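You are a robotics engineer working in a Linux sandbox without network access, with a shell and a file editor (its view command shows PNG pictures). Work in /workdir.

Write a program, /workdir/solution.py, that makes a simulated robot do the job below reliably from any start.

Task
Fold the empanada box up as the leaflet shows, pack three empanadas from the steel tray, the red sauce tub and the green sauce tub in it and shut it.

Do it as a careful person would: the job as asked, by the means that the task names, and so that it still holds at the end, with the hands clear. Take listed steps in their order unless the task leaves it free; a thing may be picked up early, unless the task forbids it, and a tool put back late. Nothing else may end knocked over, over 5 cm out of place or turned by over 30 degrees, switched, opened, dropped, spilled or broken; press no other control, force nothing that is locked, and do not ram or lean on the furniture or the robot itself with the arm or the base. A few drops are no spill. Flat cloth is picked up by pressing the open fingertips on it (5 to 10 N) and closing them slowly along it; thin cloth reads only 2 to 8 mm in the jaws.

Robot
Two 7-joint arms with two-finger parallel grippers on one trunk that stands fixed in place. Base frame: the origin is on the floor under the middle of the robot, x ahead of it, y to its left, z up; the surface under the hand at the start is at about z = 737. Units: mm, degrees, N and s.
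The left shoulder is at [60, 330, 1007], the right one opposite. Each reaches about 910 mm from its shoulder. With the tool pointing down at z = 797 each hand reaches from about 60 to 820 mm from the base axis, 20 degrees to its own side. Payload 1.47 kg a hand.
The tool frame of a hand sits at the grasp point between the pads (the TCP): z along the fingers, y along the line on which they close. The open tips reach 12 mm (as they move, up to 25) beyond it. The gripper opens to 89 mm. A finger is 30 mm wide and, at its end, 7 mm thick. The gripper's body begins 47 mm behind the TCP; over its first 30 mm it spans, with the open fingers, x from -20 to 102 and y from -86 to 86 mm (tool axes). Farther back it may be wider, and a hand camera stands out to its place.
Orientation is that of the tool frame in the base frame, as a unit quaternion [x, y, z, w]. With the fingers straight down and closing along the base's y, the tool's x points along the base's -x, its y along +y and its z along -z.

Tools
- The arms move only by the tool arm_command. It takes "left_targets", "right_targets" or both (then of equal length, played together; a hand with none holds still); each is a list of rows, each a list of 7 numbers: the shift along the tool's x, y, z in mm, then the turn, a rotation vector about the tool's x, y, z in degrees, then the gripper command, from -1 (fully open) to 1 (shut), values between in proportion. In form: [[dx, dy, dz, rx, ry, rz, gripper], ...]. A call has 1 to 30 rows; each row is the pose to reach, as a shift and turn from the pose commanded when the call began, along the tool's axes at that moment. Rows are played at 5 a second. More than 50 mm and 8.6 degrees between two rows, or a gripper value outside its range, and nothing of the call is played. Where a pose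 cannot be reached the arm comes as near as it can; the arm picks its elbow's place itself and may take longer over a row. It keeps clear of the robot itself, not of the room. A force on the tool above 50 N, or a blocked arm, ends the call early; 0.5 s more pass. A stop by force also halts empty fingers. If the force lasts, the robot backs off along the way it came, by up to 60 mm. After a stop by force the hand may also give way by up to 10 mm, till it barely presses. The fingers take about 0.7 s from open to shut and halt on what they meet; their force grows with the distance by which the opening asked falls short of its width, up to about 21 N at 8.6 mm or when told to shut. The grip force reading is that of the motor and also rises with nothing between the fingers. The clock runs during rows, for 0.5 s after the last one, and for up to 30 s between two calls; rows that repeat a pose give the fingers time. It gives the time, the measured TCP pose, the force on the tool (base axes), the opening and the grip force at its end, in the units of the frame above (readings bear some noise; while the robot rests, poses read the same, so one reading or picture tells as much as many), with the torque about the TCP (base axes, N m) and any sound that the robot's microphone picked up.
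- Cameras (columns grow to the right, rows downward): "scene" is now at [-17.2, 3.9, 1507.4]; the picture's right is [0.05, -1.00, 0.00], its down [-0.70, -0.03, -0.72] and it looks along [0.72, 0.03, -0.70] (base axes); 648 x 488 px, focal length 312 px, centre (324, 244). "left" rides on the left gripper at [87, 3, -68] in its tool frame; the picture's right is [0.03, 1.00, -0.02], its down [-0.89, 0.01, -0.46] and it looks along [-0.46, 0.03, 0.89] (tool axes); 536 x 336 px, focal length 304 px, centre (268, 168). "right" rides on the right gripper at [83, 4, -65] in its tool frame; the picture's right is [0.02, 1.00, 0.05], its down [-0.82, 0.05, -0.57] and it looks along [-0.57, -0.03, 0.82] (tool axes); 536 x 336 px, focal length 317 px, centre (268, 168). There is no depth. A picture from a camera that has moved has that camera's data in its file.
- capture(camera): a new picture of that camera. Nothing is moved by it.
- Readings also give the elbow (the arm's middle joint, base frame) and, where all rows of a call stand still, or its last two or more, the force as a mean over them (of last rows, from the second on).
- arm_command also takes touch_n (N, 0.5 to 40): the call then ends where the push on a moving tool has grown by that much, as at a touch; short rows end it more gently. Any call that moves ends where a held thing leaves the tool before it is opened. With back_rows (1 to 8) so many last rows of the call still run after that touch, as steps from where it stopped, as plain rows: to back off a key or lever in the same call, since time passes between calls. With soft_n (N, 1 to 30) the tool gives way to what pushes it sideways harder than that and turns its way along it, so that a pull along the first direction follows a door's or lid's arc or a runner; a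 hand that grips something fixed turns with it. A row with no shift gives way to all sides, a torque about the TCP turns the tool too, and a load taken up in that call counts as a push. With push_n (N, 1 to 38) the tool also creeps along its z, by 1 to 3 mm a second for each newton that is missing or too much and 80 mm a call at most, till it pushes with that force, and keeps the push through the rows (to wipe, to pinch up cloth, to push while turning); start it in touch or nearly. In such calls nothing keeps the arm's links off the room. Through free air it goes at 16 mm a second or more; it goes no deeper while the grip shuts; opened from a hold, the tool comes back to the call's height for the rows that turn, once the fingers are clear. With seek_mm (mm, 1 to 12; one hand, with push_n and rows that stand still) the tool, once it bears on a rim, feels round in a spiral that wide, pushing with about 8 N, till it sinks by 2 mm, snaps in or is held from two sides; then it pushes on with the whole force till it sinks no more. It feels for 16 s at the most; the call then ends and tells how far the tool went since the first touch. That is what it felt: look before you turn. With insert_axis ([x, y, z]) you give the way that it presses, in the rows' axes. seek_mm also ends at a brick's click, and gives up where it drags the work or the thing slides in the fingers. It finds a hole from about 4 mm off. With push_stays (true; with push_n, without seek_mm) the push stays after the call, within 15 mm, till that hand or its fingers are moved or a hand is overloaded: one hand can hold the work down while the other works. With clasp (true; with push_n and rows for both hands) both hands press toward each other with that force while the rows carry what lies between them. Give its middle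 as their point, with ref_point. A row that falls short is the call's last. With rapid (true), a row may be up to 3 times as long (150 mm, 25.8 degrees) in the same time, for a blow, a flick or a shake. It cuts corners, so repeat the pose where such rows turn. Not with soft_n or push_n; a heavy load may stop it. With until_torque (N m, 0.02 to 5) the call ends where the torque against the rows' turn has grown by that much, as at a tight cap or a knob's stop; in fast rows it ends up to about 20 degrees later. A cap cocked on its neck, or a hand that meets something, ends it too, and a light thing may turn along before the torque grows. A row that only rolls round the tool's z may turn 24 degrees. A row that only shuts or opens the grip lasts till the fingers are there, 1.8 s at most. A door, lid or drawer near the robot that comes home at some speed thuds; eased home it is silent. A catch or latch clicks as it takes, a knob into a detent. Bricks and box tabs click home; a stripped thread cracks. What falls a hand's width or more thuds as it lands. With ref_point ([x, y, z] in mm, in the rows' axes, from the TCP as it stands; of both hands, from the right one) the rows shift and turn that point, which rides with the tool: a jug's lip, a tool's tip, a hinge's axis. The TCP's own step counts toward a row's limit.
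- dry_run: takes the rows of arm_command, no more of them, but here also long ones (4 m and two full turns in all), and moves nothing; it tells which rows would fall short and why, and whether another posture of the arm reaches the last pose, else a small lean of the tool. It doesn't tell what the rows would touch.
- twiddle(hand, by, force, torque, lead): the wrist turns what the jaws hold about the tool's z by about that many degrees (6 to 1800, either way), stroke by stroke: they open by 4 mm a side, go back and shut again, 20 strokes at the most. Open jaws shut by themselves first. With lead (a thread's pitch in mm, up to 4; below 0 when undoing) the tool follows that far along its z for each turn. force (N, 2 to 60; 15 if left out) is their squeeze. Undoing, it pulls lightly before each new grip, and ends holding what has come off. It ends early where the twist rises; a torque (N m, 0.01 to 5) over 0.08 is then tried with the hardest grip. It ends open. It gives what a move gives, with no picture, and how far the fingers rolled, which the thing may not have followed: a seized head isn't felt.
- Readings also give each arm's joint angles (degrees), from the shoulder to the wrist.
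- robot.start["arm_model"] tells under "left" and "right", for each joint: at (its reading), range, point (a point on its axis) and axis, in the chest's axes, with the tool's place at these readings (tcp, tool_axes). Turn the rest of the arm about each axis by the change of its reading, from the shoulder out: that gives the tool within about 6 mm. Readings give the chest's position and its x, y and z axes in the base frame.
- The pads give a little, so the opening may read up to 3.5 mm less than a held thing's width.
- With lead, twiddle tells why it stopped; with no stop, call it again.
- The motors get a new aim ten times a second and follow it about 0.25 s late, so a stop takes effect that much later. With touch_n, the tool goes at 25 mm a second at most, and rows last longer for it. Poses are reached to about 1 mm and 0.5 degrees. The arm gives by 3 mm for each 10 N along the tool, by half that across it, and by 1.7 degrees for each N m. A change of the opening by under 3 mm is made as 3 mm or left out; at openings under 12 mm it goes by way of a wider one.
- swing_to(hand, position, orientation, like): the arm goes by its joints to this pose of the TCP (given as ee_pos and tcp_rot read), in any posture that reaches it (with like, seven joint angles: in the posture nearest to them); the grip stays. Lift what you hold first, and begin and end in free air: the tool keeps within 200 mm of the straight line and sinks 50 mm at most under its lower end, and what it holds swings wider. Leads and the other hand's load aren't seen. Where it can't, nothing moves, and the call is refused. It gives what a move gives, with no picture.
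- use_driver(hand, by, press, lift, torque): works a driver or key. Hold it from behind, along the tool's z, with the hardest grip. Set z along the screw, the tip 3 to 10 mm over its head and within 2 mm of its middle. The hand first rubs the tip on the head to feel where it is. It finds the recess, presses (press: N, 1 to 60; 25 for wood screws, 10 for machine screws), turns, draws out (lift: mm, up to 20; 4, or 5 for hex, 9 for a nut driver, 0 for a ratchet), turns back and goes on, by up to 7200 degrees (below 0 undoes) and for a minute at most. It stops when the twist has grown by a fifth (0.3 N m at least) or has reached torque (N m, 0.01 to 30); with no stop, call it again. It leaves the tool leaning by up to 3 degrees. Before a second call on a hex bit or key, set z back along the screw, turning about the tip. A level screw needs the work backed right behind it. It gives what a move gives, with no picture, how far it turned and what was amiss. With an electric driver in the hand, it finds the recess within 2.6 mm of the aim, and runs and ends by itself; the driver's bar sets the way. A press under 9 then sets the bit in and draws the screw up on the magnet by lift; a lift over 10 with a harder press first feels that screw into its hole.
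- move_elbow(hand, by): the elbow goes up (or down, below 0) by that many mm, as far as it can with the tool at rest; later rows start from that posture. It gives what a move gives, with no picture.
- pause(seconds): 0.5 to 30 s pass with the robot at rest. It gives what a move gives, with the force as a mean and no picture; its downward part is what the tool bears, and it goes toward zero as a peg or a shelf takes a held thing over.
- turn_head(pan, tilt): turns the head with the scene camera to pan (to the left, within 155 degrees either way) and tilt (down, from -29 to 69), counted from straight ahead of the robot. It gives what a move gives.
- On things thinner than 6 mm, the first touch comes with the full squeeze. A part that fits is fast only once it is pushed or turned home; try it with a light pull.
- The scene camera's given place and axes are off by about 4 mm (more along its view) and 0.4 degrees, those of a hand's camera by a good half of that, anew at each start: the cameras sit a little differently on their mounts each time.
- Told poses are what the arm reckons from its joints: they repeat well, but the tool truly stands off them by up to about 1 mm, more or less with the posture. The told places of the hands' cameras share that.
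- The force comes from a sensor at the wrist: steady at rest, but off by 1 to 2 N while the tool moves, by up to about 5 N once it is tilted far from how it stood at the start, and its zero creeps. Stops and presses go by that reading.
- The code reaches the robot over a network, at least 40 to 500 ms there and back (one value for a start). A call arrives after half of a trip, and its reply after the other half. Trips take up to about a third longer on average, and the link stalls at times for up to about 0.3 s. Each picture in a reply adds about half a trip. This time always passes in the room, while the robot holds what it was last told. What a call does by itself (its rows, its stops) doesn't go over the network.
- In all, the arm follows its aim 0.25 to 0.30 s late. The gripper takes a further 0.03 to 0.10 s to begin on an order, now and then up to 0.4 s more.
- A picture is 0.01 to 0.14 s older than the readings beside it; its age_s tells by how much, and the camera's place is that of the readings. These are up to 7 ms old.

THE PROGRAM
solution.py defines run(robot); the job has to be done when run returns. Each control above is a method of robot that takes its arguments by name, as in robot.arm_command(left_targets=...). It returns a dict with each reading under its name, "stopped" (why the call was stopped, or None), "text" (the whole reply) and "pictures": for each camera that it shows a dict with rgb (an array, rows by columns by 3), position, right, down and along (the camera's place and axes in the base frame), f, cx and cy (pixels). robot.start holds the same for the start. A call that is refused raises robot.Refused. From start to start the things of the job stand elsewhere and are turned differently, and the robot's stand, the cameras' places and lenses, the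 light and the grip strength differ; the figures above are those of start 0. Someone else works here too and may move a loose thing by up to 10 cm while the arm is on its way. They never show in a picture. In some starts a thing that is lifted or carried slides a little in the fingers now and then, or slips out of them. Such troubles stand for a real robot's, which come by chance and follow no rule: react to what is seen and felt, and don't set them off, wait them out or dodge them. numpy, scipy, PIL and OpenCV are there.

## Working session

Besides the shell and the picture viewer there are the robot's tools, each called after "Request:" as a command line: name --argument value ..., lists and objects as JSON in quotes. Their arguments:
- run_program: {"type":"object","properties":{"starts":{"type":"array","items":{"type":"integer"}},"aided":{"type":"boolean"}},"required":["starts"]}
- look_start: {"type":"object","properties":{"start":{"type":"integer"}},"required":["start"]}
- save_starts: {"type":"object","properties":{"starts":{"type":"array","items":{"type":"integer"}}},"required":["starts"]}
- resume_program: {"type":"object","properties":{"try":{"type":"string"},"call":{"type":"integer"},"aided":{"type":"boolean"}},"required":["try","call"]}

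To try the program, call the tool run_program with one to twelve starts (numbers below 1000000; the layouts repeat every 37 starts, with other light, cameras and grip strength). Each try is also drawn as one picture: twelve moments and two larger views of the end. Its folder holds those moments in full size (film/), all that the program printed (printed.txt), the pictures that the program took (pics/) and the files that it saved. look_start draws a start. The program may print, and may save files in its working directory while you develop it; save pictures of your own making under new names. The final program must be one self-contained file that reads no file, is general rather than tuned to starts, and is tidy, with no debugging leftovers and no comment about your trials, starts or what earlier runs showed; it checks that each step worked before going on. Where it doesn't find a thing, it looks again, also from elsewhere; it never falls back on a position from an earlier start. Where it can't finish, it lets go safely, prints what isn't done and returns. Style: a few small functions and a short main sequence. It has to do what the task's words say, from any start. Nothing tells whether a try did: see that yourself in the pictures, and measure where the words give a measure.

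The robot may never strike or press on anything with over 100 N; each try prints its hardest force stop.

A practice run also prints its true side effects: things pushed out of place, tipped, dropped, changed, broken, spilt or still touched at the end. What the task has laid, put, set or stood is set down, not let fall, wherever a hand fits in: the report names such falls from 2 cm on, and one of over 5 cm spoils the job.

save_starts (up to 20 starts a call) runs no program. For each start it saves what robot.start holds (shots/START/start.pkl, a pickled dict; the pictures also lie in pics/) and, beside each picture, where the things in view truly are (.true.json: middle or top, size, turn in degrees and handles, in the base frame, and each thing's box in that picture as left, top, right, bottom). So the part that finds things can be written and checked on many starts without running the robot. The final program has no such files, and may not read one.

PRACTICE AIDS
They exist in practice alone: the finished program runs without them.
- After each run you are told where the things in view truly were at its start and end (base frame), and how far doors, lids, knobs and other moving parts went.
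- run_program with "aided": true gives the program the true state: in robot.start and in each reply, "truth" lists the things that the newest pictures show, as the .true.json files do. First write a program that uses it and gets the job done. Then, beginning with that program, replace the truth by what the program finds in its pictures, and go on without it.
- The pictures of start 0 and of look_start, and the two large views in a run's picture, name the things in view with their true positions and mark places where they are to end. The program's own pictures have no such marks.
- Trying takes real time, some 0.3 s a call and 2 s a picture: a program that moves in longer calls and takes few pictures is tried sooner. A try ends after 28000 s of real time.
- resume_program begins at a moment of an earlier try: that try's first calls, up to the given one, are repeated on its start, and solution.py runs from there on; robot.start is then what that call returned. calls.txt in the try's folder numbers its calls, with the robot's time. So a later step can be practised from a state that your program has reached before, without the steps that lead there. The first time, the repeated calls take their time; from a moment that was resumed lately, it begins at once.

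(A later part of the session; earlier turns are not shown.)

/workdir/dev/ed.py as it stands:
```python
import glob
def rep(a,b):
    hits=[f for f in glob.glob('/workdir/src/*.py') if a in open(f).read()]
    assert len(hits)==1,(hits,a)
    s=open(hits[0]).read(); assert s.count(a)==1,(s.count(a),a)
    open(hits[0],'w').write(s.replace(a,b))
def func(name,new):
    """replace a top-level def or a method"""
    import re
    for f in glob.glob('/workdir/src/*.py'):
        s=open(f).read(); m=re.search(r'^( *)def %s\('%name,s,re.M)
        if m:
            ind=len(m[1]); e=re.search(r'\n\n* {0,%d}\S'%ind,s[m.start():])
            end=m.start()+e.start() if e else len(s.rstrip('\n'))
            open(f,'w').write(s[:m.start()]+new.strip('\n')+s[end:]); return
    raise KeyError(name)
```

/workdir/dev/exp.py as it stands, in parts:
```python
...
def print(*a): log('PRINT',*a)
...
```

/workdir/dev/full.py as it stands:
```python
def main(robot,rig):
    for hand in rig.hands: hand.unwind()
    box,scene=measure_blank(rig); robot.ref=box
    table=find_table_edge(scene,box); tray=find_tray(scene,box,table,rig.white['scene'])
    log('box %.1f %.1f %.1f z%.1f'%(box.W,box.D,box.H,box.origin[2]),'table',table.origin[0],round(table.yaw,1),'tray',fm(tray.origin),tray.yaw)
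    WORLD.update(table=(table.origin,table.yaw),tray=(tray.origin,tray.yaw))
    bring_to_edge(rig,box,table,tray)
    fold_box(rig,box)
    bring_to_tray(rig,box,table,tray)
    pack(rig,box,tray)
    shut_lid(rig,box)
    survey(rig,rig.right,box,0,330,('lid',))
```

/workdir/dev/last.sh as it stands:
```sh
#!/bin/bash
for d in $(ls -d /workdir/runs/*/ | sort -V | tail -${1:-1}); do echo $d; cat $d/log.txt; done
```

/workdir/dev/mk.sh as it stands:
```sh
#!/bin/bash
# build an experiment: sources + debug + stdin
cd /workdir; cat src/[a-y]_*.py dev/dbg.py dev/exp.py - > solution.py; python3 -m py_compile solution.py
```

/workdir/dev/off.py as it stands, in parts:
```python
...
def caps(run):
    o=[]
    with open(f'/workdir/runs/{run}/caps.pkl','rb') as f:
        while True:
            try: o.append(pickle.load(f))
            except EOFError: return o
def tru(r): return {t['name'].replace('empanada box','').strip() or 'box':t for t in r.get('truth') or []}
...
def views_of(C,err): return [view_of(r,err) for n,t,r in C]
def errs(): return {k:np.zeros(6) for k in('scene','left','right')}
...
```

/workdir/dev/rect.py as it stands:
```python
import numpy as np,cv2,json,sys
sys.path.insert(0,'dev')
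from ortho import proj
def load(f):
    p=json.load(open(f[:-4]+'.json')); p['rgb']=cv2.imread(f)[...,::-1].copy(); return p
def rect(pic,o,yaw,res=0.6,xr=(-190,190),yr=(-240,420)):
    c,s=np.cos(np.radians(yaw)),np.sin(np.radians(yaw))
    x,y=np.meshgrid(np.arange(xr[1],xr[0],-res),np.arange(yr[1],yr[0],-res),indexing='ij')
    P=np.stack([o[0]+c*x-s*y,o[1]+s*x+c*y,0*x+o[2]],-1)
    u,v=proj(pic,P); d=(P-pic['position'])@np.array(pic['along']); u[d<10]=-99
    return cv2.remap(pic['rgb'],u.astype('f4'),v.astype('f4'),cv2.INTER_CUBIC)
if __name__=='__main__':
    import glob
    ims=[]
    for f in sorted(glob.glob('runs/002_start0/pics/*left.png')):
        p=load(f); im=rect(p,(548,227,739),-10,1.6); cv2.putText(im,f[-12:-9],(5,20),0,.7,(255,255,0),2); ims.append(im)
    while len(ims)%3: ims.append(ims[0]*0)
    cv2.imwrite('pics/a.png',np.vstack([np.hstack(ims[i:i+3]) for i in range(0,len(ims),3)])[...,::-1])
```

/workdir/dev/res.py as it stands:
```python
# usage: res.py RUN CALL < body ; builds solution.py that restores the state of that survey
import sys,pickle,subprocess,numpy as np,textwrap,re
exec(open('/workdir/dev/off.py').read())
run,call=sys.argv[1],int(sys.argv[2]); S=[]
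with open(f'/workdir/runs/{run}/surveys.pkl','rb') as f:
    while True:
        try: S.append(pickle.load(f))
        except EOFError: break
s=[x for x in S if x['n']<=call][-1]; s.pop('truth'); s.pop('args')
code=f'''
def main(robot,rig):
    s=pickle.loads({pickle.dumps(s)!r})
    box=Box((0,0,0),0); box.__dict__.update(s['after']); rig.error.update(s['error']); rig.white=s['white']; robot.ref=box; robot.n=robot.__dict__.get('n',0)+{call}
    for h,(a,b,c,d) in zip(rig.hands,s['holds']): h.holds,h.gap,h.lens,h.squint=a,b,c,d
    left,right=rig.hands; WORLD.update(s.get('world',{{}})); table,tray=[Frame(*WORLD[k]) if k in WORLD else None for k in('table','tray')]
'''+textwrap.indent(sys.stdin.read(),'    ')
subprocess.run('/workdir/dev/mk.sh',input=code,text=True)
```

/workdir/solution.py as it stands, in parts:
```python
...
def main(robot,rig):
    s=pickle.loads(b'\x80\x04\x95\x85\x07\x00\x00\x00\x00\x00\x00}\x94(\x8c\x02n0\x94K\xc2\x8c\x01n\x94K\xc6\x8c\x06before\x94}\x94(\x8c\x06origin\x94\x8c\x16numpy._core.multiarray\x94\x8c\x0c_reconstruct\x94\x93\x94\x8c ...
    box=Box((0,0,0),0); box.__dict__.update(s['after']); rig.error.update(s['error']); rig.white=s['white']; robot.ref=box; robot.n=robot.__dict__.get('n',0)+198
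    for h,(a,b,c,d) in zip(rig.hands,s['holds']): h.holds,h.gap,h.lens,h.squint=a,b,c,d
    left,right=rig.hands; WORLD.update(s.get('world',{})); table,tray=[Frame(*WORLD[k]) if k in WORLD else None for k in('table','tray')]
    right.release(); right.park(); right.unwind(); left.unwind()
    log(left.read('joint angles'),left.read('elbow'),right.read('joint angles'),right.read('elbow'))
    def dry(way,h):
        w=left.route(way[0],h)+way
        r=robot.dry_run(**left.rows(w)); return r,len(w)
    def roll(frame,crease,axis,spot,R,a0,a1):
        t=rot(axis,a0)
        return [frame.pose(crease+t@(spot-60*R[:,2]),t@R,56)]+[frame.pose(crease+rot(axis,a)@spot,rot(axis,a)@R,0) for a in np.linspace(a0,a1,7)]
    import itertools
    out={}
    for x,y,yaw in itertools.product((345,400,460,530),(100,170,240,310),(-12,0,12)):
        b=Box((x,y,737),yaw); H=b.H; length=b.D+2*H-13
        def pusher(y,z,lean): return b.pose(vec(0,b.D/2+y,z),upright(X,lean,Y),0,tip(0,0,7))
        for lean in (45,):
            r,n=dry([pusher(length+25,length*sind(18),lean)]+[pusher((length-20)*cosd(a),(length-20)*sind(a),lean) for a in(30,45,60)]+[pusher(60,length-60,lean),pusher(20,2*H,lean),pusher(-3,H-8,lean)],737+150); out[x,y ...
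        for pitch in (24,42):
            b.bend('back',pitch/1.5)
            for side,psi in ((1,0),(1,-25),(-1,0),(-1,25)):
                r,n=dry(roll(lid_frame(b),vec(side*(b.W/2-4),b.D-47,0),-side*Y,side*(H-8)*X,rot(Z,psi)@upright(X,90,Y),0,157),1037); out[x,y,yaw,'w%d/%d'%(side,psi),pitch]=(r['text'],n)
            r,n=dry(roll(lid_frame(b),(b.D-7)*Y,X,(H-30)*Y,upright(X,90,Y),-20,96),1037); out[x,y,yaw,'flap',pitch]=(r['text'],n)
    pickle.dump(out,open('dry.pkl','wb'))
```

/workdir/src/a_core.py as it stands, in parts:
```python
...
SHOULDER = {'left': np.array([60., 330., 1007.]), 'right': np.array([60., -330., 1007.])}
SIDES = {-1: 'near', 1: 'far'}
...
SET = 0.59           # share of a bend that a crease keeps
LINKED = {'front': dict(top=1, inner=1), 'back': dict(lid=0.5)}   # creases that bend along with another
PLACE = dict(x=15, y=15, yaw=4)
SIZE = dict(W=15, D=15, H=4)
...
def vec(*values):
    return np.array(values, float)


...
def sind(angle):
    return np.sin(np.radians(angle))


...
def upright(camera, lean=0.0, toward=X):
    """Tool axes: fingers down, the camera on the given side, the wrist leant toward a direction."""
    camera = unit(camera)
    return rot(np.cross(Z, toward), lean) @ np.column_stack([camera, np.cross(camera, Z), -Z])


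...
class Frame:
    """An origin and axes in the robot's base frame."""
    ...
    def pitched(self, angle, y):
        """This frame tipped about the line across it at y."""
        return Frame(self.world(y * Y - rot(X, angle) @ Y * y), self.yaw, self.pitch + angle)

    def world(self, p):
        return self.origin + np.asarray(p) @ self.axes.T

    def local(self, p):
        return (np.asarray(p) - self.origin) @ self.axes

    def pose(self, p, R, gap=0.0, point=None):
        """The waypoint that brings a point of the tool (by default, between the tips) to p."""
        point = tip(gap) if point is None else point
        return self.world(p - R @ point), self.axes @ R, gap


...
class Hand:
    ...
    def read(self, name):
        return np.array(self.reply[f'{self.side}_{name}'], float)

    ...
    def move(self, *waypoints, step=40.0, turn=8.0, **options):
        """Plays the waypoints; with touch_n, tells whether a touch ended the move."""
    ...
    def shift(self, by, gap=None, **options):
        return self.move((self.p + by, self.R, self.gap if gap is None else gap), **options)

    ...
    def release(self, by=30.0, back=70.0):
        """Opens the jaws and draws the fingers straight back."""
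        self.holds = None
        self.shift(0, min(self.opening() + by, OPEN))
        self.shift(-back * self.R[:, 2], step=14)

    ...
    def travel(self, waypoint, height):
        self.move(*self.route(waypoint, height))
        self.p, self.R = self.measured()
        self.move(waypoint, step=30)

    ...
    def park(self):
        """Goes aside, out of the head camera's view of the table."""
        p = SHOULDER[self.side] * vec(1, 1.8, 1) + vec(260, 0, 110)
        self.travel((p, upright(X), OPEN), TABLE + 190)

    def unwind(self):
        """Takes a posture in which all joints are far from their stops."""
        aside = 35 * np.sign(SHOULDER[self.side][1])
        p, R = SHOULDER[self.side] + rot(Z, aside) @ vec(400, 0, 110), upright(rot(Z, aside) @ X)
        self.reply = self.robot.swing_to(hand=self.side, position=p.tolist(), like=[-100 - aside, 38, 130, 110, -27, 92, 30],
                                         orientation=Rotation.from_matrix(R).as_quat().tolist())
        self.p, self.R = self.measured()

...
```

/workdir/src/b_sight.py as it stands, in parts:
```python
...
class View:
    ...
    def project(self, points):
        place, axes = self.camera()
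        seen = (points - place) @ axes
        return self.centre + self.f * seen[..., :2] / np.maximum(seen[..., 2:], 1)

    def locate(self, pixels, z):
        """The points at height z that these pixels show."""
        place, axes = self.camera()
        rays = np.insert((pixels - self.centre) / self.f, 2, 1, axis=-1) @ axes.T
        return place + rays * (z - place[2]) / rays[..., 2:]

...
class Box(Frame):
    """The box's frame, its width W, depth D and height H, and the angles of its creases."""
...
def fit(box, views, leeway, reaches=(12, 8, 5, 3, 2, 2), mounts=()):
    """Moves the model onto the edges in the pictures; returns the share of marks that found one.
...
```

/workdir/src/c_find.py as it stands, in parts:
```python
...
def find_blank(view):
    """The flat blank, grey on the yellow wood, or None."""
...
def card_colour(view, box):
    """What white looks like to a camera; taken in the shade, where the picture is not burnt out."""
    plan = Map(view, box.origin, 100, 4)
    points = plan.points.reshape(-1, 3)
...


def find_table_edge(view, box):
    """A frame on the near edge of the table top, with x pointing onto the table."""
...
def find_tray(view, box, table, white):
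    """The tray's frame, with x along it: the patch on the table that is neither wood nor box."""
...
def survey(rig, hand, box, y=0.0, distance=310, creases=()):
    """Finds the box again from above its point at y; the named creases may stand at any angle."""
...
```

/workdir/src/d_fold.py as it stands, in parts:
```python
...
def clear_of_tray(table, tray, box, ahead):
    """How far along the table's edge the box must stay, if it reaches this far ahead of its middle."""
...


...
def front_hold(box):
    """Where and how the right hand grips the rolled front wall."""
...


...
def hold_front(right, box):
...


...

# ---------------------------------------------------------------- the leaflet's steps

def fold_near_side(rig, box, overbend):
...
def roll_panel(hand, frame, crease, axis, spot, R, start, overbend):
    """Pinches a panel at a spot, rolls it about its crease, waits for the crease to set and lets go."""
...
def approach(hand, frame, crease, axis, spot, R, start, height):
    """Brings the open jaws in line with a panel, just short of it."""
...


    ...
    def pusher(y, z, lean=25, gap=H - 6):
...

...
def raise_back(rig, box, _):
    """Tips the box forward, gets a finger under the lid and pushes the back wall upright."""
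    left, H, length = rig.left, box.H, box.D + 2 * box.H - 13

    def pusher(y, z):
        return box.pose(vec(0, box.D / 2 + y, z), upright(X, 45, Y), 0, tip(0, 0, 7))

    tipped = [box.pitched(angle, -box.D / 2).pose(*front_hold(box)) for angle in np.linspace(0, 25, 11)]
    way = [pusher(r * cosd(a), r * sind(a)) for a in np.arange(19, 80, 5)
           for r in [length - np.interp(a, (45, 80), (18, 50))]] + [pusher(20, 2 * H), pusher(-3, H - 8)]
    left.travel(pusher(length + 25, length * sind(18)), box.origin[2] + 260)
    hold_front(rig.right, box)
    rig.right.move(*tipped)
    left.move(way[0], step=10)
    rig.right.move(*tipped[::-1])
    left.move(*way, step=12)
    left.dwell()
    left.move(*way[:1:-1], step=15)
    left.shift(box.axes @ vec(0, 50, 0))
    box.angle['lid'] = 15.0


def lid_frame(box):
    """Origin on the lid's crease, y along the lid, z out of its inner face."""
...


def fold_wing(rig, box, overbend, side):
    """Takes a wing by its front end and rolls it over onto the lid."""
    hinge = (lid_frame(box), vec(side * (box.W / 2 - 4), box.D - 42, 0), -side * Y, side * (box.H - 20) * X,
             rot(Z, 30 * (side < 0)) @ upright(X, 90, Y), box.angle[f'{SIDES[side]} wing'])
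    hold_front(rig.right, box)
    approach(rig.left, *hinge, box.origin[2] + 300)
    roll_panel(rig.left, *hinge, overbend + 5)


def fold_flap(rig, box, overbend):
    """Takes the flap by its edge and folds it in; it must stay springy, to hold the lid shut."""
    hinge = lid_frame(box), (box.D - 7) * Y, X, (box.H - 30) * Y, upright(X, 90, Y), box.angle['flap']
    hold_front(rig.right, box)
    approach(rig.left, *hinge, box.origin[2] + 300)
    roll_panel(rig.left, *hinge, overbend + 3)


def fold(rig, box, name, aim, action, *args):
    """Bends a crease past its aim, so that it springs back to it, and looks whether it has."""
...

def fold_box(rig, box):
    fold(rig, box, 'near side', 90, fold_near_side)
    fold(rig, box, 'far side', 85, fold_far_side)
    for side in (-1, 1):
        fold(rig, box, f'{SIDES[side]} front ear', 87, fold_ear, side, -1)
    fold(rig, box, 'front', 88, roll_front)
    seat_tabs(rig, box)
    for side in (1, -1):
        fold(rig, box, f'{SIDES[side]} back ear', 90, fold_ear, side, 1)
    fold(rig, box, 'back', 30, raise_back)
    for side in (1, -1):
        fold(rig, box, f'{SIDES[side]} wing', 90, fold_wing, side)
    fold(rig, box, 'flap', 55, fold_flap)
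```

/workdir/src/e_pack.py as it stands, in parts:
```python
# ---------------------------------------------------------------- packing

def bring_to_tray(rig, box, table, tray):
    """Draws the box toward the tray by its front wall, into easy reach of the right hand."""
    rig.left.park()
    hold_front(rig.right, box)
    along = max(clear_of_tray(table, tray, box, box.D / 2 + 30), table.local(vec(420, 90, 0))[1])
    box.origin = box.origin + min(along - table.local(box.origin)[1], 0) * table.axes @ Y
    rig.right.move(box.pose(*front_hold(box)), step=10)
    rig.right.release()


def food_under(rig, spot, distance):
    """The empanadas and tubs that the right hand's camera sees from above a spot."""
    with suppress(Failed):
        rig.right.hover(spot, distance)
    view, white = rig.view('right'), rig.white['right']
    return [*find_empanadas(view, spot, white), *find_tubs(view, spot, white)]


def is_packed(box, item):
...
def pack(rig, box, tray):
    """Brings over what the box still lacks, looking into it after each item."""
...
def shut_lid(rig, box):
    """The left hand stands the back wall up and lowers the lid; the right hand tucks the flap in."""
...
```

View /workdir/runs/056_start5/film.png

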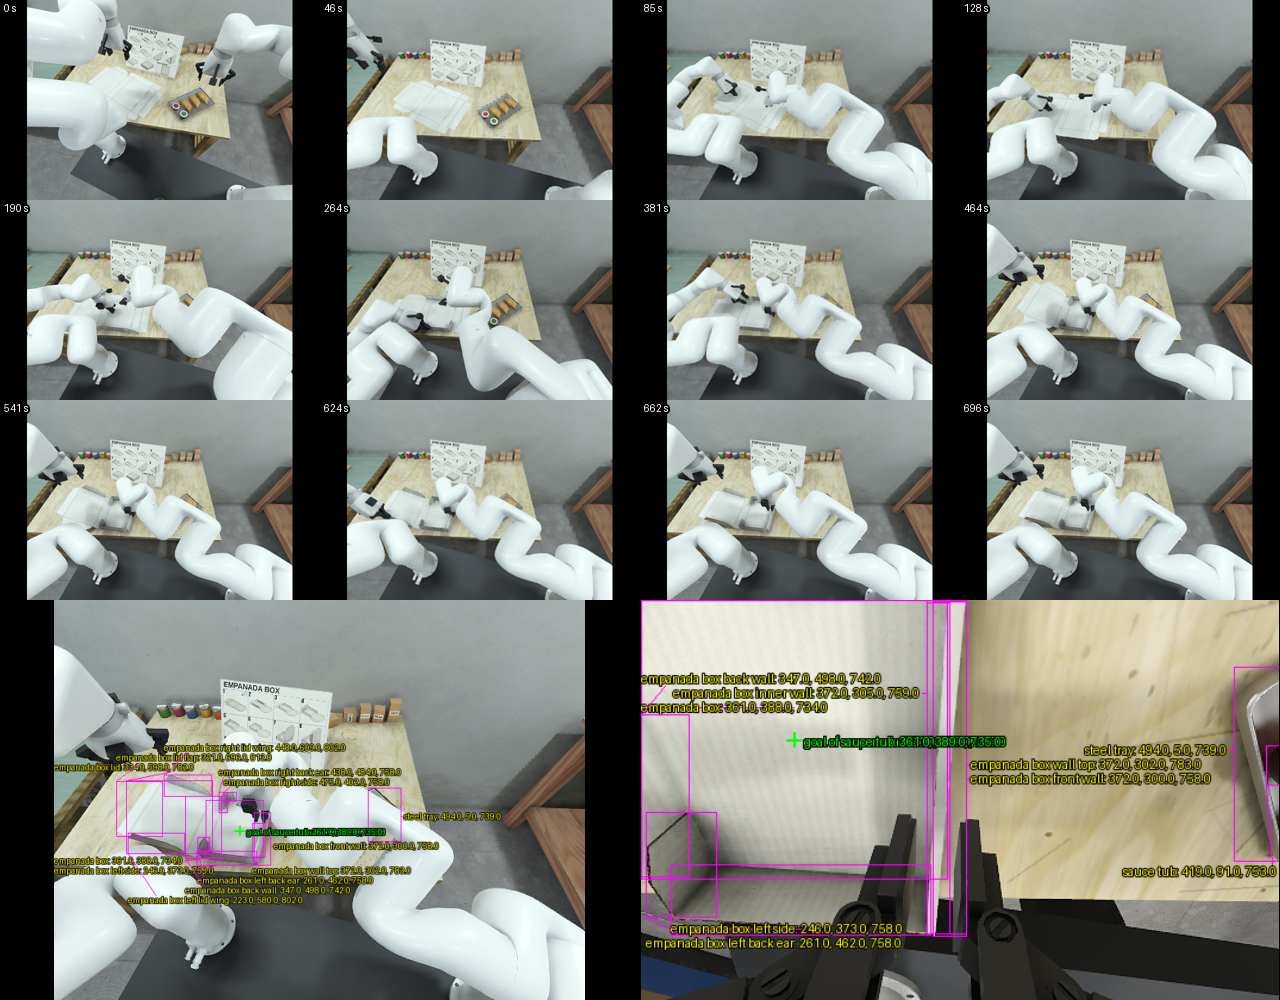

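```bash
cd /workdir && cat > /tmp/e.py <<'EOF'
exec(open('dev/ed.py').read())
func('bring_to_tray','')
rep('''# ---------------------------------------------------------------- packing




def food_under''','''# ---------------------------------------------------------------- packing

def food_under''')
rep('''# ---------------------------------------------------------------- the leaflet's steps
''','''def bring_to_tray(rig, box, table, tray):
    """Carries the box toward the tray, and turns it so that the left hand gets round its lid."""
    def strain(frame):
        wrist = frame.world((1.5 * box.D + 2 * box.H + 290) * Y)
        return abs(np.linalg.norm((wrist - SHOULDER['left'])[:2]) - 595)

    along = max(clear_of_tray(table, tray, box, box.D / 2 + 35), table.local(vec(box.origin[0], 170, 0))[1])
    origin = table.world(vec(table.local(box.origin)[0], along, 0))
    goal = min((Frame(origin, yaw) for yaw in range(-4, 25)), key=strain)
    hold_front(rig.right, box)
    rig.right.move(*[frame.pitched(angle, -box.D / 2).pose(*front_hold(box))
                     for frame, angle in ((box, 10), (goal, 10), (goal, 0))], step=8, turn=2)
    box.origin, box.yaw = goal.origin, goal.yaw
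    survey(rig, rig.left, box, 60, 340)


# ---------------------------------------------------------------- the leaflet's steps
''')
rep("'back': dict(lid=0.5)}","'back': dict(lid=0.1)}")
rep("left.travel(pusher(length + 25, length * sind(18)), box.origin[2] + 260)","left.unwind()\n    left.travel(pusher(length + 25, length * sind(18)), box.origin[2] + 150)")
rep('''    left.shift(box.axes @ vec(0, 50, 0))
    box.angle['lid'] = 15.0
''','''    left.shift(box.axes @ vec(0, 50, 0))
''')
func('fold_wing','''
def fold_wing(rig, box, overbend, side):
    """Takes a wing by its front end and rolls it over onto the lid."""
    hinge = (lid_frame(box), vec(side * (box.W / 2 - 4), box.D - 47, 0), -side * Y, side * (box.H - 10) * X,
             upright(X, 90, Y), box.angle[f'{SIDES[side]} wing'])
    hold_front(rig.right, box)
    rig.left.unwind()
    approach(rig.left, *hinge, box.origin[2] + 300)
    roll_panel(rig.left, *hinge, overbend + 5)
''')
rep('''upright(X, 90, Y), box.angle['flap']
    hold_front(rig.right, box)
''','''upright(X, 90, Y), box.angle['flap']
    hold_front(rig.right, box)
    rig.left.unwind()
''')
rep('''fold_ear, side, 1)
    fold(rig, box, 'back', 30''','''fold_ear, side, 1)


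def fold_lid(rig, box):
    fold(rig, box, 'back', 30''')
rep('def fold_box(','def fold_walls(')
EOF
python3 /tmp/e.py && sed -i 's/fold_box(rig,box)/fold_walls(rig,box)/; s/    pack(rig,box,tray)/    fold_lid(rig,box); rig.right.release(); rig.left.park()\n    pack(rig,box,tray)/' dev/full.py && cat dev/full.py && python3 dev/res.py 056_start5 196 <<'EOF'
bring_to_tray(rig,box,table,tray)
fold_lid(rig,box); right.release(); left.park()
pack(rig,box,tray)
shut_lid(rig,box)
survey(rig,rig.right,box,0,330,('lid',))
EOF
```

```text
def main(robot,rig):
    for hand in rig.hands: hand.unwind()
    box,scene=measure_blank(rig); robot.ref=box
    table=find_table_edge(scene,box); tray=find_tray(scene,box,table,rig.white['scene'])
    log('box %.1f %.1f %.1f z%.1f'%(box.W,box.D,box.H,box.origin[2]),'table',table.origin[0],round(table.yaw,1),'tray',fm(tray.origin),tray.yaw)
    WORLD.update(table=(table.origin,table.yaw),tray=(tray.origin,tray.yaw))
    bring_to_edge(rig,box,table,tray)
    fold_walls(rig,box)
    bring_to_tray(rig,box,table,tray)
    fold_lid(rig,box); rig.right.release(); rig.left.park()
    pack(rig,box,tray)
    shut_lid(rig,box)
    survey(rig,rig.right,box,0,330,('lid',))
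```

Request:
resume_program --try "056_start5" --call 196 --aided true

```text
start 5: the program ran to its end; ended at 1007 s after 386 calls; force stops 0; side effects: empanada was let fall 4 cm into its place; picture: runs/060_start5/film.png
truly, at the start (base frame, mm): empanada box middle [426.0, 419.0, 734.0], turned -11.0 degrees; empanada middle [517.0, -15.0, 753.0], turned -134.0 degrees; empanada box inside top [426.0, 420.0, 735.0], turned -11.0 degrees; empanada middle [467.0, 32.0, 753.0], turned -128.0 degrees; empanada middle [568.0, -61.0, 753.0], turned -127.0 degrees; sauce tub middle [419.0, 91.0, 753.0], turned 116.0 degrees; sauce tub middle [383.0, 29.0, 753.0], turned -111.0 degrees; steel tray middle [494.0, 5.0, 739.0], turned -130.0 degrees; empanada box front wall middle [403.0, 308.0, 734.0], turned to -0.0 degrees (shut 90.0, open 0.0); empanada box back wall middle [448.0, 529.0, 734.0], turned to -0.0 degrees (shut 90.0, open 0.0); empanada box left side middle [288.0, 447.0, 734.0], turned to 0.0 degrees (shut 90.0, open 0.0); empanada box wall top middle [398.0, 282.0, 734.0], turned to -0.0 degrees (shut 90.0, open 0.0); empanada box right side middle [563.0, 391.0, 734.0], turned to 0.0 degrees (shut 90.0, open 0.0); empanada box inner wall middle [393.0, 256.0, 734.0], turned to -0.0 degrees (shut 90.0, open 0.0); empanada box left front ear middle [265.0, 332.0, 734.0], turned to -0.0 degrees (shut 90.0, open 0.0); empanada box left back ear middle [311.0, 556.0, 734.0], turned to 0.0 degrees (shut 90.0, open 0.0)
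truly, at the end (base frame, mm): empanada box middle [376.0, 311.0, 734.0], turned 21.0 degrees; empanada middle [435.0, 349.0, 750.0], turned 109.0 degrees; empanada box inside top [376.0, 312.0, 735.0], turned 21.0 degrees; empanada middle [304.0, 293.0, 750.0], turned -69.0 degrees; empanada middle [401.0, 262.0, 750.0], turned 22.0 degrees; sauce tub middle [346.0, 333.0, 751.0], turned -159.0 degrees; sauce tub middle [396.0, 311.0, 755.0], turned 43.0 degrees; steel tray middle [494.0, 5.0, 739.0], turned -130.0 degrees
truly, parts that move: empanada box front wall turns from 90 (shut) to 0 (open) degrees: -0 at the start, -7.9 to 90.5 on the way, 89.4 at the end; empanada box back wall turns from 90 (shut) to 0 (open) degrees: -0 at the start, -3.4 to 90.5 on the way, 33.5 at the end; empanada box left side turns from 90 (shut) to 0 (open) degrees: 0 at the start, 0 to 150 on the way, 89.9 at the end; empanada box wall top turns from 90 (shut) to 0 (open) degrees: -0 at the start, -3.1 to 99.1 on the way, 86.8 at the end; empanada box right side turns from 90 (shut) to 0 (open) degrees: 0 at the start, -4.3 to 142.3 on the way, 91.1 at the end; empanada box inner wall turns from 90 (shut) to 0 (open) degrees: -0 at the start, -2.7 to 106.3 on the way, 92.3 at the end; empanada box left front ear turns from 90 (shut) to 0 (open) degrees: -0 at the start, -27.7 to 148.1 on the way, 89.6 at the end; empanada box left back ear turns from 90 (shut) to 0 (open) degrees: 0 at the start, -27.7 to 151.1 on the way, 89.3 at the end
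```

```bash
cd /workdir && dev/last.sh | cut -c1-230
```

```text
/workdir/runs/060_start5/
427 #204 survey q0.71 at(376,310,21) err(-0.0,-1.1,0.3) front=88/90 top=88/88 inner=100/93 ns=89/90 nbe=88/89 fs=88/91 fbe=87/89
472 #221 survey q0.93 at(377,311,21) err(0.7,-1.0,-0.0) inner=100/93 back=35/35
510 #236 survey q0.92 at(377,311,21) err(1.2,-0.9,0.0) inner=100/93 flap=-30/-29 fw=86/89
551 #251 survey q0.95 at(377,311,21) err(1.5,-1.0,0.2) inner=100/93 nw=90/91
589 #266 survey q0.92 at(377,311,21) err(0.7,-0.9,0.0) inner=100/93 flap=51/55
600 #274 survey q0.88 at(377,311,21) err(0.7,-0.9,0.0) inner=100/92CHEAT
#283 take empanada room 24.0,10.4 err 0.6,-0.5 w0.7
   grip 52.7/54.0 2.1N
PRINT Trying again: the right hand could not go on: it fell short.
645 #301 survey q0.89 at(376,311,21) err(0.0,-0.6,-0.0)
#310 take empanada room 51.9,9.7 err 1.1,-0.5 w0.3
   grip 52.3/53.6 2.8N
PRINT Trying again: the right hand could not go on: it fell short.
681 #325 survey q0.91 at(376,311,21) err(-0.3,-0.8,-0.2) nfe=90/90 ffe=89/90
#338 take empanada room 51.8,0.0 err 0.2,-0.0 w0.5
   grip 52.5/53.6 2.1N
PRINT Trying again: the right hand could not go on: it fell short.
726 #353 survey q0.92 at(376,311,21) err(-0.3,-0.3,0.0)
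#361 take red tub room 57.1,57.1 err -0.3,0.4 w-1.2
   grip 37.8/44.1 13.4N
PRINT Trying again: the right hand could not go on: it fell short.
762 #376 survey q0.89 at(376,311,21) err(-0.4,-0.3,0.0)
#391 take green tub room 57.0,57.0 err -0.2,-0.7 w-1.0
   grip 38.0/44.5 13.0N
PRINT Trying again: the right hand could not go on: it fell short.
801 #405 survey q0.88 at(376,311,21) err(0.1,-0.1,-0.1)
PRINT Trying again: no green tub was found.
824 #427 survey q0.93 at(376,311,21) err(0.2,-0.6,0.0)
PRINT Trying again: no green tub was found.
855 #453 survey q0.92 at(376,311,21) err(0.0,-0.6,0.0)
PRINT Trying again: no green tub was found.
886 #479 survey q0.92 at(376,311,21) err(-0.2,-0.6,0.0)
PRINT Trying again: no green tub was found.
919 #505 survey q0.89 at(376,311,21) err(0.0,-0.6,0.0)
PRINT Trying again: no green tub was found.
952 #531 survey q0.91 at(376,311,21) err(0.1,-0.6,0.0)
PRINT Trying again: no green tub was found.
981 #557 survey q0.89 at(376,311,21) err(-0.1,-0.5,0.1)
PRINT Trying again: no green tub was found.
#579 FAIL main:1304 > pack:1148 Failed('the box still lacks: green tub')
left [ 319.  594. 1338.] J [-69.  22.  67.  22. -35. 144. -33.] F [0.4 0.7 0.4]
right [ 425. -170. 1043.] J [-116.   45.  147.  146.  -38.   50.   29.] F [-0.7  0.6 -0.1]
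1006 #582 look end bw=34 box(376,311,734)y21 t0 fw=89 iw=92 lbe=89 ls=90 l=-1 rbe=89 rs=91 wt=87
pinches [2.1, 2.1, 2.1]
```

```bash
cd /workdir && sed -n '283,302p' runs/060_start5/calls.txt | cut -c1-330; ls runs/060_start5/pics | wc -l
```

```text
283 610.8 s capture
284 612.7 s arm_command
285 613.9 s arm_command
286 617.4 s arm_command
287 618.7 s arm_command
288 620.3 s arm_command
289 625.2 s arm_command
290 626.9 s arm_command
291 631.6 s arm_command
292 632.8 s arm_command
293 634.0 s arm_command
294 635.7 s arm_command
295 636.6 s arm_command
296 638.3 s arm_command
297 643.3 s arm_command
298 644.3 s arm_command
299 645.2 s arm_command
300 645.4 s capture
301 645.6 s capture
302 647.1 s arm_command
204
```

View /workdir/runs/060_start5/film.png

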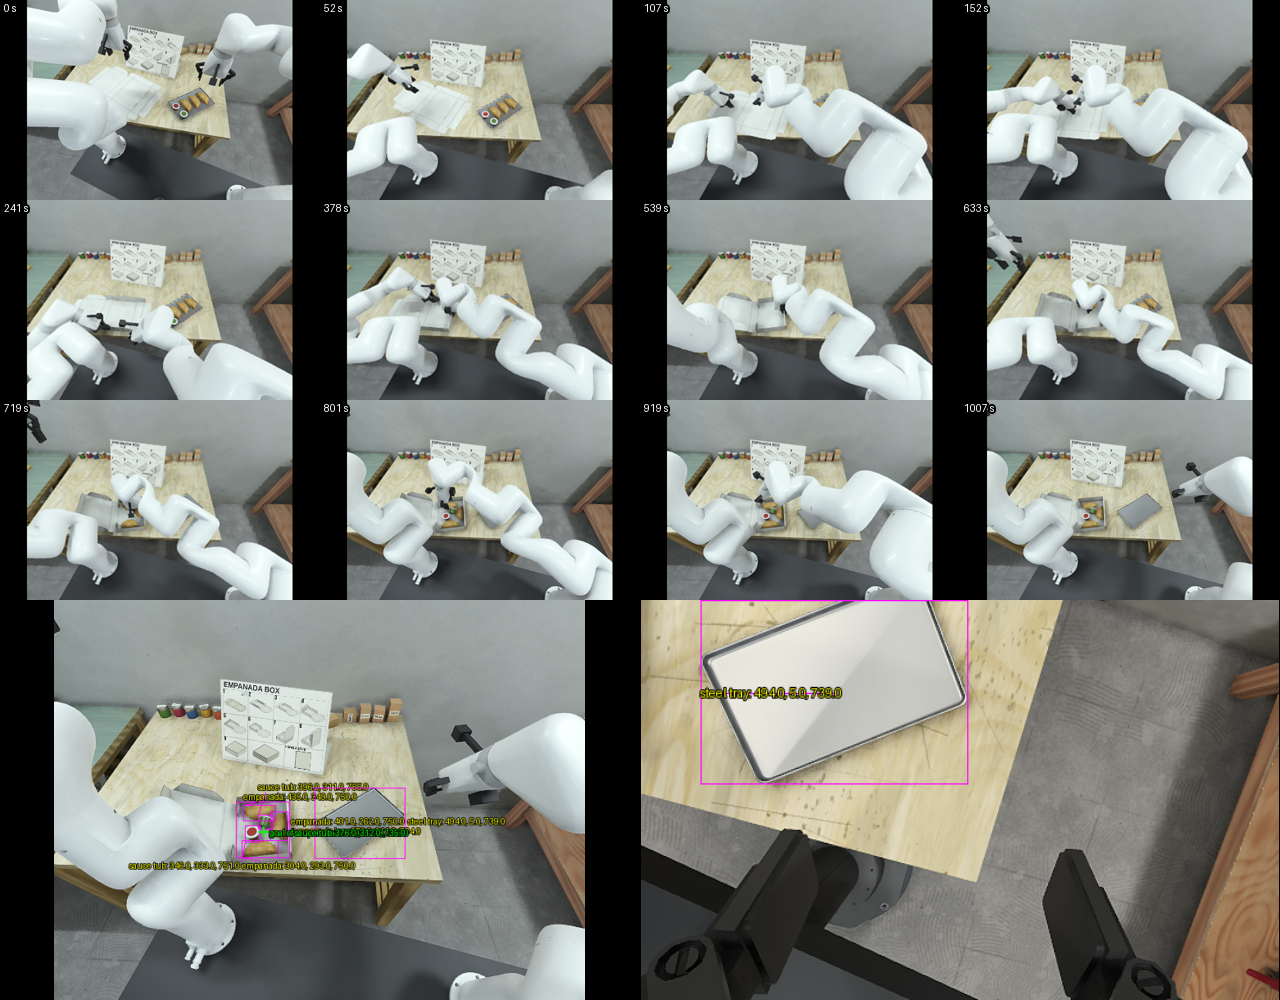

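```bash
cd /workdir && ls shots | head -30; ls shots/0 shots/0/pics; cat dev/trays.py; python3 - <<'EOF'
import json,glob
d=json.load(open(glob.glob('/workdir/shots/0/pics/*scene*.true.json')[0]))
print(type(d)); 
for t in (d if isinstance(d,list) else d.get('things',d)): print(str(t)[:200])
EOF
```

```text
0
1
10
11
2
3
4
5
6
7
8
9
shots/0:
pics
start.pkl

shots/0/pics:
000_left.json
000_left.png
000_left.true.json
000_right.json
000_right.png
000_right.true.json
000_scene.json
000_scene.png
000_scene.true.json
import sys,pickle,numpy as np,cv2
sys.path.insert(0,'dev')
from ortho import truth,proj
from rect import rect
ims=[]
for s in map(int,sys.argv[1:]):
    T=truth(s); T.setdefault('empanada',[]); T.setdefault('sauce tub',[]); tr=T.get('steel tray',[dict(centre=[500,-300,740],yaw=0,size=[2,1])])[0]; st=pickle.load(open(f'shots/{s}/start.pkl','rb'))
    o=np.array(tr['centre'],float); o[2]+=10; yaw=tr['yaw']
    if tr['size'][0]<tr['size'][1]: yaw+=90
    yaw=(yaw+90)%180-90
    im=rect(st['pictures']['scene'],o,yaw,1.0,(-165,165),(-110,110)).copy()
    c,sn=np.cos(np.radians(yaw)),np.sin(np.radians(yaw))
    def px(P):
        d=P-o[:2]; x=d@[c,sn]; y=d@[-sn,c]; return np.stack([110-y,165-x],-1).round().astype(np.int32)
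    for e in T['empanada']:
        a=np.radians(e['yaw']); R=np.array([[np.cos(a),np.sin(a)],[-np.sin(a),np.cos(a)]]); L,Wd=e['size'][:2]
        t=np.linspace(0,np.pi,20); P=np.c_[L/2*np.cos(t),Wd*np.sin(t)-Wd/2]
        cv2.polylines(im,[px(P@R+e['centre'][:2])],True,(0,0,255),1)
        for sg in(1,-1):
            P=np.array([[-15,3],[15,3],[15,16],[-15,16]])+[0,Wd/2]; P=P*[1,sg]
            cv2.polylines(im,[px(P@R+e['centre'][:2])],True,(255,0,0),1)
    cv2.putText(im,str(s),(3,20),0,.7,(0,0,0),2); ims.append(im)
    print(s,T['empanada box'][0]['size'][:2],[e['size'] for e in T['empanada']],[e['size'][::2] for e in T['sauce tub']])
while len(ims)%6: ims.append(ims[0]*0)
cv2.imwrite('pics/a.png',np.vstack([np.hstack(ims[i:i+6]) for i in range(0,len(ims),6)])[...,::-1])
<class 'dict'>
{'name': 'empanada box', 'centre': [548.0, 227.0, 738.0], 'size': [210.0, 191.0, 2.0], 'yaw': -10.0, 'tilt': 0, 'foot_top_z': [737.0, 739.0], 'box': [217, 265, 300, 330]}
{'name': 'empanada', 'centre': [579.0, -161.0, 755.0], 'size': [107.0, 56.0, 29.0], 'yaw': -111.0, 'tilt': 0, 'foot_top_z': [741.0, 770.0], 'box': [368, 279, 404, 300]}
{'name': 'empanada box inside', 'top': [548.0, 228.0, 739.0], 'size': [184.0, 159.0], 'yaw': -10.0}
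{'name': 'empanada', 'centre': [715.0, -198.0, 755.0], 'size': [107.0, 56.0, 29.0], 'yaw': -110.0, 'tilt': 0, 'foot_top_z': [741.0, 770.0], 'box': [377, 249, 410, 266]}
{'name': 'empanada', 'centre': [636.0, -212.0, 755.0], 'size': [107.0, 56.0, 29.0], 'yaw': -120.0, 'tilt': 0, 'foot_top_z': [741.0, 770.0], 'box': [383, 266, 417, 287]}
{'name': 'sauce tub', 'centre': [495.0, -203.0, 755.0], 'size': [50.0, 50.0, 29.0], 'yaw': -88.0, 'tilt': 0, 'foot_top_z': [741.0, 770.0], 'box': [397, 301, 415, 319]}
{'name': 'sauce tub', 'centre': [521.0, -99.0, 755.0], 'size': [50.0, 50.0, 29.0], 'yaw': -156.0, 'tilt': 0, 'foot_top_z': [741.0, 770.0], 'box': [360, 292, 377, 310]}
{'name': 'empanada box left side', 'centre': [416.0, 249.0, 738.0], 'moves': 'turns', 'axis': [0.17, 0.99, 0.0], 'pivot': [444.0, 245.0, 738.0], 'now': 0.0, 'shut_open': [90.0, 0.0], 'box': [208, 317,
{'name': 'empanada box left front ear', 'centre': [396.0, 128.0, 738.0], 'handles': [[404.0, 104.0, 738.0]], 'moves': 'turns', 'axis': [-0.99, 0.17, 0.0], 'pivot': [400.0, 157.0, 738.0], 'now': -0.0, 
{'name': 'empanada box front wall', 'centre': [527.0, 104.0, 738.0], 'moves': 'turns', 'axis': [-0.99, 0.17, 0.0], 'pivot': [532.0, 132.0, 738.0], 'now': -0.0, 'shut_open': [90.0, 0.0], 'box': [280, 2
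{'name': 'empanada box wall top', 'centre': [522.0, 74.0, 738.0], 'moves': 'turns', 'axis': [-0.99, 0.17, 0.0], 'pivot': [522.0, 77.0, 738.0], 'now': -0.0, 'shut_open': [90.0, 0.0], 'box': [300, 277, 
{'name': 'empanada box inner wall', 'centre': [516.0, 45.0, 738.0], 'handles': [[513.0, 25.0, 738.0]], 'moves': 'turns', 'axis': [-0.99, 0.17, 0.0], 'pivot': [521.0, 72.0, 738.0], 'now': -0.0, 'shut_o
{'name': 'steel tray', 'centre': [615.0, -180.0, 743.0], 'size': [158.0, 272.0, 12.0], 'yaw': -104.0, 'tilt': 0, 'foot_top_z': [737.0, 749.0], 'box': [359, 246, 420, 323]}
{'name': 'empanada box left back ear', 'centre': [437.0, 370.0, 738.0], 'handles': [[453.0, 391.0, 738.0]], 'moves': 'turns', 'axis': [0.99, -0.17, 0.0], 'pivot': [431.0, 342.0, 738.0], 'now': 0.0, 's
{'name': 'empanada box back wall', 'centre': [569.0, 349.0, 738.0], 'moves': 'turns', 'axis': [0.99, -0.17, 0.0], 'pivot': [564.0, 321.0, 738.0], 'now': -0.0, 'shut_open': [90.0, 0.0], 'box': [199, 26
{'name': 'empanada box right side', 'centre': [679.0, 204.0, 738.0], 'moves': 'turns', 'axis': [-0.17, -0.99, 0.0], 'pivot': [651.0, 209.0, 738.0], 'now': 0.0, 'shut_open': [90.0, 0.0], 'box': [248, 2
```

```bash
cd /workdir && cat dev/t_find.py; ls -d runs/*_start11; python3 - <<'EOF'
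import json,glob,numpy as np
for s in range(12):
    T=[]
    for f in glob.glob(f'/workdir/shots/{s}/pics/*.true.json'):
        d=json.load(open(f)); T+=d['things']
    g=lambda n:[t for t in T if t['name']==n]
    b=g('empanada box')[0]; tr=(g('steel tray') or [None])[0]
    it=np.unique([t['centre'][:2] for t in g('empanada')+g('sauce tub')],axis=0)
    print(s,b['centre'][:2],b['size'][:2],b['yaw'],'tray',tr and (tr['centre'][:2],tr['size'],tr['yaw']),len(it), len(it) and ('R %d L %d'%(np.linalg.norm(it-(60,-330),axis=1).max(),np.linalg.norm(it-(60,330),axis=1).max())),[t['size'] for t in g('empanada')[:1]+g('sauce tub')[:1]])
EOF
```

```text
exec(open('dev/off.py').read())
ims=[]
for s in (1,2,4,5,6,8,10,11):
    C=caps(f'043_start{s}'); T=tru(C[0][2]); b=T['box']; err=errs(); V=views_of(C,err); o=vec(*b['centre'][:2],b['foot_top_z'][0]); t=time.time()
    box=find_blank(V[0]); e0=box.origin-o; t1=time.time()-t
    box.origin=V[0].locate(V[0].project(box.origin),o[2]); 
    fit(box,V[:1],dict(PLACE,**SIZE)); q=fit(box,V[:7 if s!=8 else 4],dict(PLACE,**SIZE),mounts=list(err.values()))
    white={v.name:card_colour(v,box) for v in V[:5]}
    t=time.time(); table=find_table_edge(V[0],box); t2=time.time()-t; tray=find_tray(V[0],box,table,white['scene'])
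    for c in C: T.update(tru(c[2]))
    tr=T.get('steel tray')
    print(s,'first',e0,'then',box.origin-o,vec(box.W,box.D)-b['size'][:2],'q%.2f'%q,'table',table.origin[0],round(table.yaw,1),'tray',tr and (tray.origin-tr['centre'])[:2],tr and (tray.yaw-tr['yaw']+45)%90-45,'t %.1f %.1f'%(t1,t2))
    im=V[0].rgb.copy().astype('u1')
    cv2.polylines(im,[V[0].project(table.world(vec((0,-400,0),(0,700,0)))).astype('i4'),V[0].project(tray.world(TRAY_CORNERS)).astype('i4')],True,(255,0,0)); ims.append(im[130:400,110:560])
    out=[]
    for c,v in zip(C[8:],V[8:]):
        at=v.camera()[0]*vec(1,1,0)+(o[2]+4)*Z
        its=[*find_empanadas(v,at,white['right']),*find_tubs(v,at,white['right'])]; it=min(its,key=lambda i:np.linalg.norm(i.origin-at))
        tt=min([x for x in c[2]['truth'] if x['name'] in('empanada','sauce tub')],key=lambda x:np.linalg.norm(x['centre']-at))
        out.append('%s%d %s w%.1f'%(it.kind[0],len(its),it.local(tt['centre'])[:2],it.width-tt['size'][1])+(' l%.1f a%.0f'%(it.length-tt['size'][0],wrap(it.yaw-tt['yaw'])) if it.kind[0]=='e' else ''))
    print('   ',' | '.join(out))
montage(ims,4,scale=.9)
runs/043_start11
0 [548.0, 227.0] [210.0, 191.0] -10.0 tray ([615.0, -180.0], [158.0, 272.0, 12.0], -104.0) 5 R 668 L 841 [[107.0, 56.0, 29.0], [50.0, 50.0, 29.0]]
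1 [519.0, 191.0] [209.0, 200.0] -44.0 tray ([475.0, -204.0], [160.0, 284.0, 12.0], 56.0) 5 R 546 L 786 [[105.0, 56.0, 30.0], [45.0, 45.0, 28.0]]
2 [558.0, 212.0] [192.0, 192.0] 21.0 tray ([535.0, -134.0], [168.0, 273.0, 12.0], -67.0) 5 R 609 L 717 [[105.0, 55.0, 27.0], [46.0, 46.0, 31.0]]
3 [612.0, 233.0] [231.0, 197.0] -7.0 tray ([522.0, -155.0], [182.0, 262.0, 11.0], 172.0) 5 R 592 L 729 [[100.0, 53.0, 30.0], [45.0, 45.0, 32.0]]
4 [496.0, 170.0] [200.0, 203.0] -10.0 tray ([483.0, -124.0], [162.0, 259.0, 11.0], 79.0) 5 R 578 L 723 [[100.0, 53.0, 29.0], [49.0, 49.0, 32.0]]
5 [426.0, 419.0] [231.0, 176.0] -11.0 tray ([494.0, 5.0], [163.0, 277.0, 13.0], -130.0) 5 R 574 L 641 [[106.0, 56.0, 31.0], [47.0, 47.0, 31.0]]
6 [473.0, 263.0] [225.0, 179.0] 13.0 tray None 5 R 570 L 618 [[96.0, 51.0, 31.0], [44.0, 44.0, 30.0]]
7 [500.0, 195.0] [206.0, 196.0] 11.0 tray ([508.0, -161.0], [160.0, 279.0, 12.0], 105.0) 5 R 592 L 745 [[106.0, 56.0, 29.0], [44.0, 44.0, 29.0]]
8 [432.0, 319.0] [199.0, 197.0] 19.0 tray ([469.0, -91.0], [184.0, 280.0, 12.0], 101.0) 5 R 593 L 689 [[103.0, 54.0, 28.0], [46.0, 46.0, 31.0]]
9 [463.0, 118.0] [214.0, 205.0] 13.0 tray ([468.0, -244.0], [162.0, 302.0, 13.0], 93.0) 5 R 531 L 791 [[104.0, 55.0, 30.0], [49.0, 49.0, 32.0]]
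10 [554.0, 119.0] [233.0, 185.0] 35.0 tray ([557.0, -247.0], [173.0, 284.0, 13.0], 8.0) 5 R 541 L 872 [[100.0, 53.0, 29.0], [48.0, 48.0, 31.0]]
11 [549.0, 159.0] [225.0, 176.0] -10.0 tray ([431.0, -140.0], [161.0, 296.0, 11.0], 88.0) 5 R 551 L 709 [[102.0, 54.0, 27.0], [46.0, 46.0, 31.0]]
```

```bash
cd /workdir && cat > /tmp/t.py <<'EOF'
exec(open('dev/off.py').read())
import json
out={}
for s in range(12):
    fs=glob.glob(f'runs/04[0-9]_start{s}/caps.pkl')+glob.glob(f'runs/056_start{s}/caps.pkl')
    fs=[f for f in fs if '043' in f or '056' in f or '042' in f]
    if not fs: continue
    C=caps(fs[0].split('/')[1]); T=tru(C[0][2]); b=T['box']; V=views_of(C[:1],errs())
    box=find_blank(V[0]); box.origin=V[0].locate(V[0].project(box.origin),b['foot_top_z'][0]); fit(box,V[:1],dict(PLACE,**SIZE))
    table=find_table_edge(V[0],box); tray=find_tray(V[0],box,table,card_colour(V[0],box))
    T=sum((json.load(open(f))['things'] for f in glob.glob(f'shots/{s}/pics/*.true.json')),[])
    it=np.unique([t['centre'][:2] for t in T if t['name'] in('empanada','sauce tub')],axis=0)
    out[s]=(box.__dict__,table.__dict__,tray.__dict__,it)
pickle.dump(out,open('dev/layouts.pkl','wb'))
EOF
python3 /tmp/t.py; cat > /tmp/t2.py <<'EOF'
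exec(open('dev/off.py').read())
for s,(b,t,r,it) in pickle.load(open('dev/layouts.pkl','rb')).items():
    box=Box((0,0,0),0); box.__dict__.update(b); table=Frame(t['origin'],t['yaw']); tray=Frame(r['origin'],r['yaw'])
    o=''
    for m in (35,10):
        along=clear_of_tray(table,tray,box,box.D/2+m); g=Frame(table.world(vec(box.W/2+box.H-22,along,0)),table.yaw)
        far=g.world(vec(box.W/2-43,box.D/2-60,0))
        o+=' | box %s R far %d'%(g.origin[:2].round(),np.linalg.norm((far-SHOULDER['right'])[:2]))
    print(s,'table',t['origin'][0],round(t['yaw']),o,'L items',np.sort(np.linalg.norm(it-(60,330),axis=1)).round())
EOF
python3 /tmp/t2.py
```

```text
0 table 366.0 11  | box [486. 101.] R far 675 | box [491.  76.] R far 662 L items [630. 688. 714. 791. 841.]
1 table 274.0 -10  | box [434. 118.] R far 649 | box [430.  93.] R far 628 L items [581. 653. 714. 773. 787.]
2 table 345.0 11  | box [455. 133.] R far 672 | box [460. 108.] R far 656 L items [594. 671. 679. 685. 717.]
4 table 286.0 -7  | box [434. 153.] R far 676 | box [431. 128.] R far 655 L items [547. 597. 652. 679. 724.]
5 table 294.0 11  | box [378. 307.] R far 779 | box [382. 283.] R far 761 L items [431. 442. 504. 573. 641.]
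6 table 240.0 1  | box [381. 223.] R far 701 | box [382. 198.] R far 680 L items [553. 561. 568. 588. 619.]
8 table 223.0 1  | box [355. 175.] R far 648 | box [356. 150.] R far 627 L items [522. 572. 585. 613. 690.]
10 table 354.0 -9  | box [521.  79.] R far 688 | box [517.  55.] R far 669 L items [668. 730. 795. 833. 873.]
11 table 279.0 -11  | box [445. 107.] R far 644 | box [440.  83.] R far 623 L items [549. 590. 612. 649. 709.]
```

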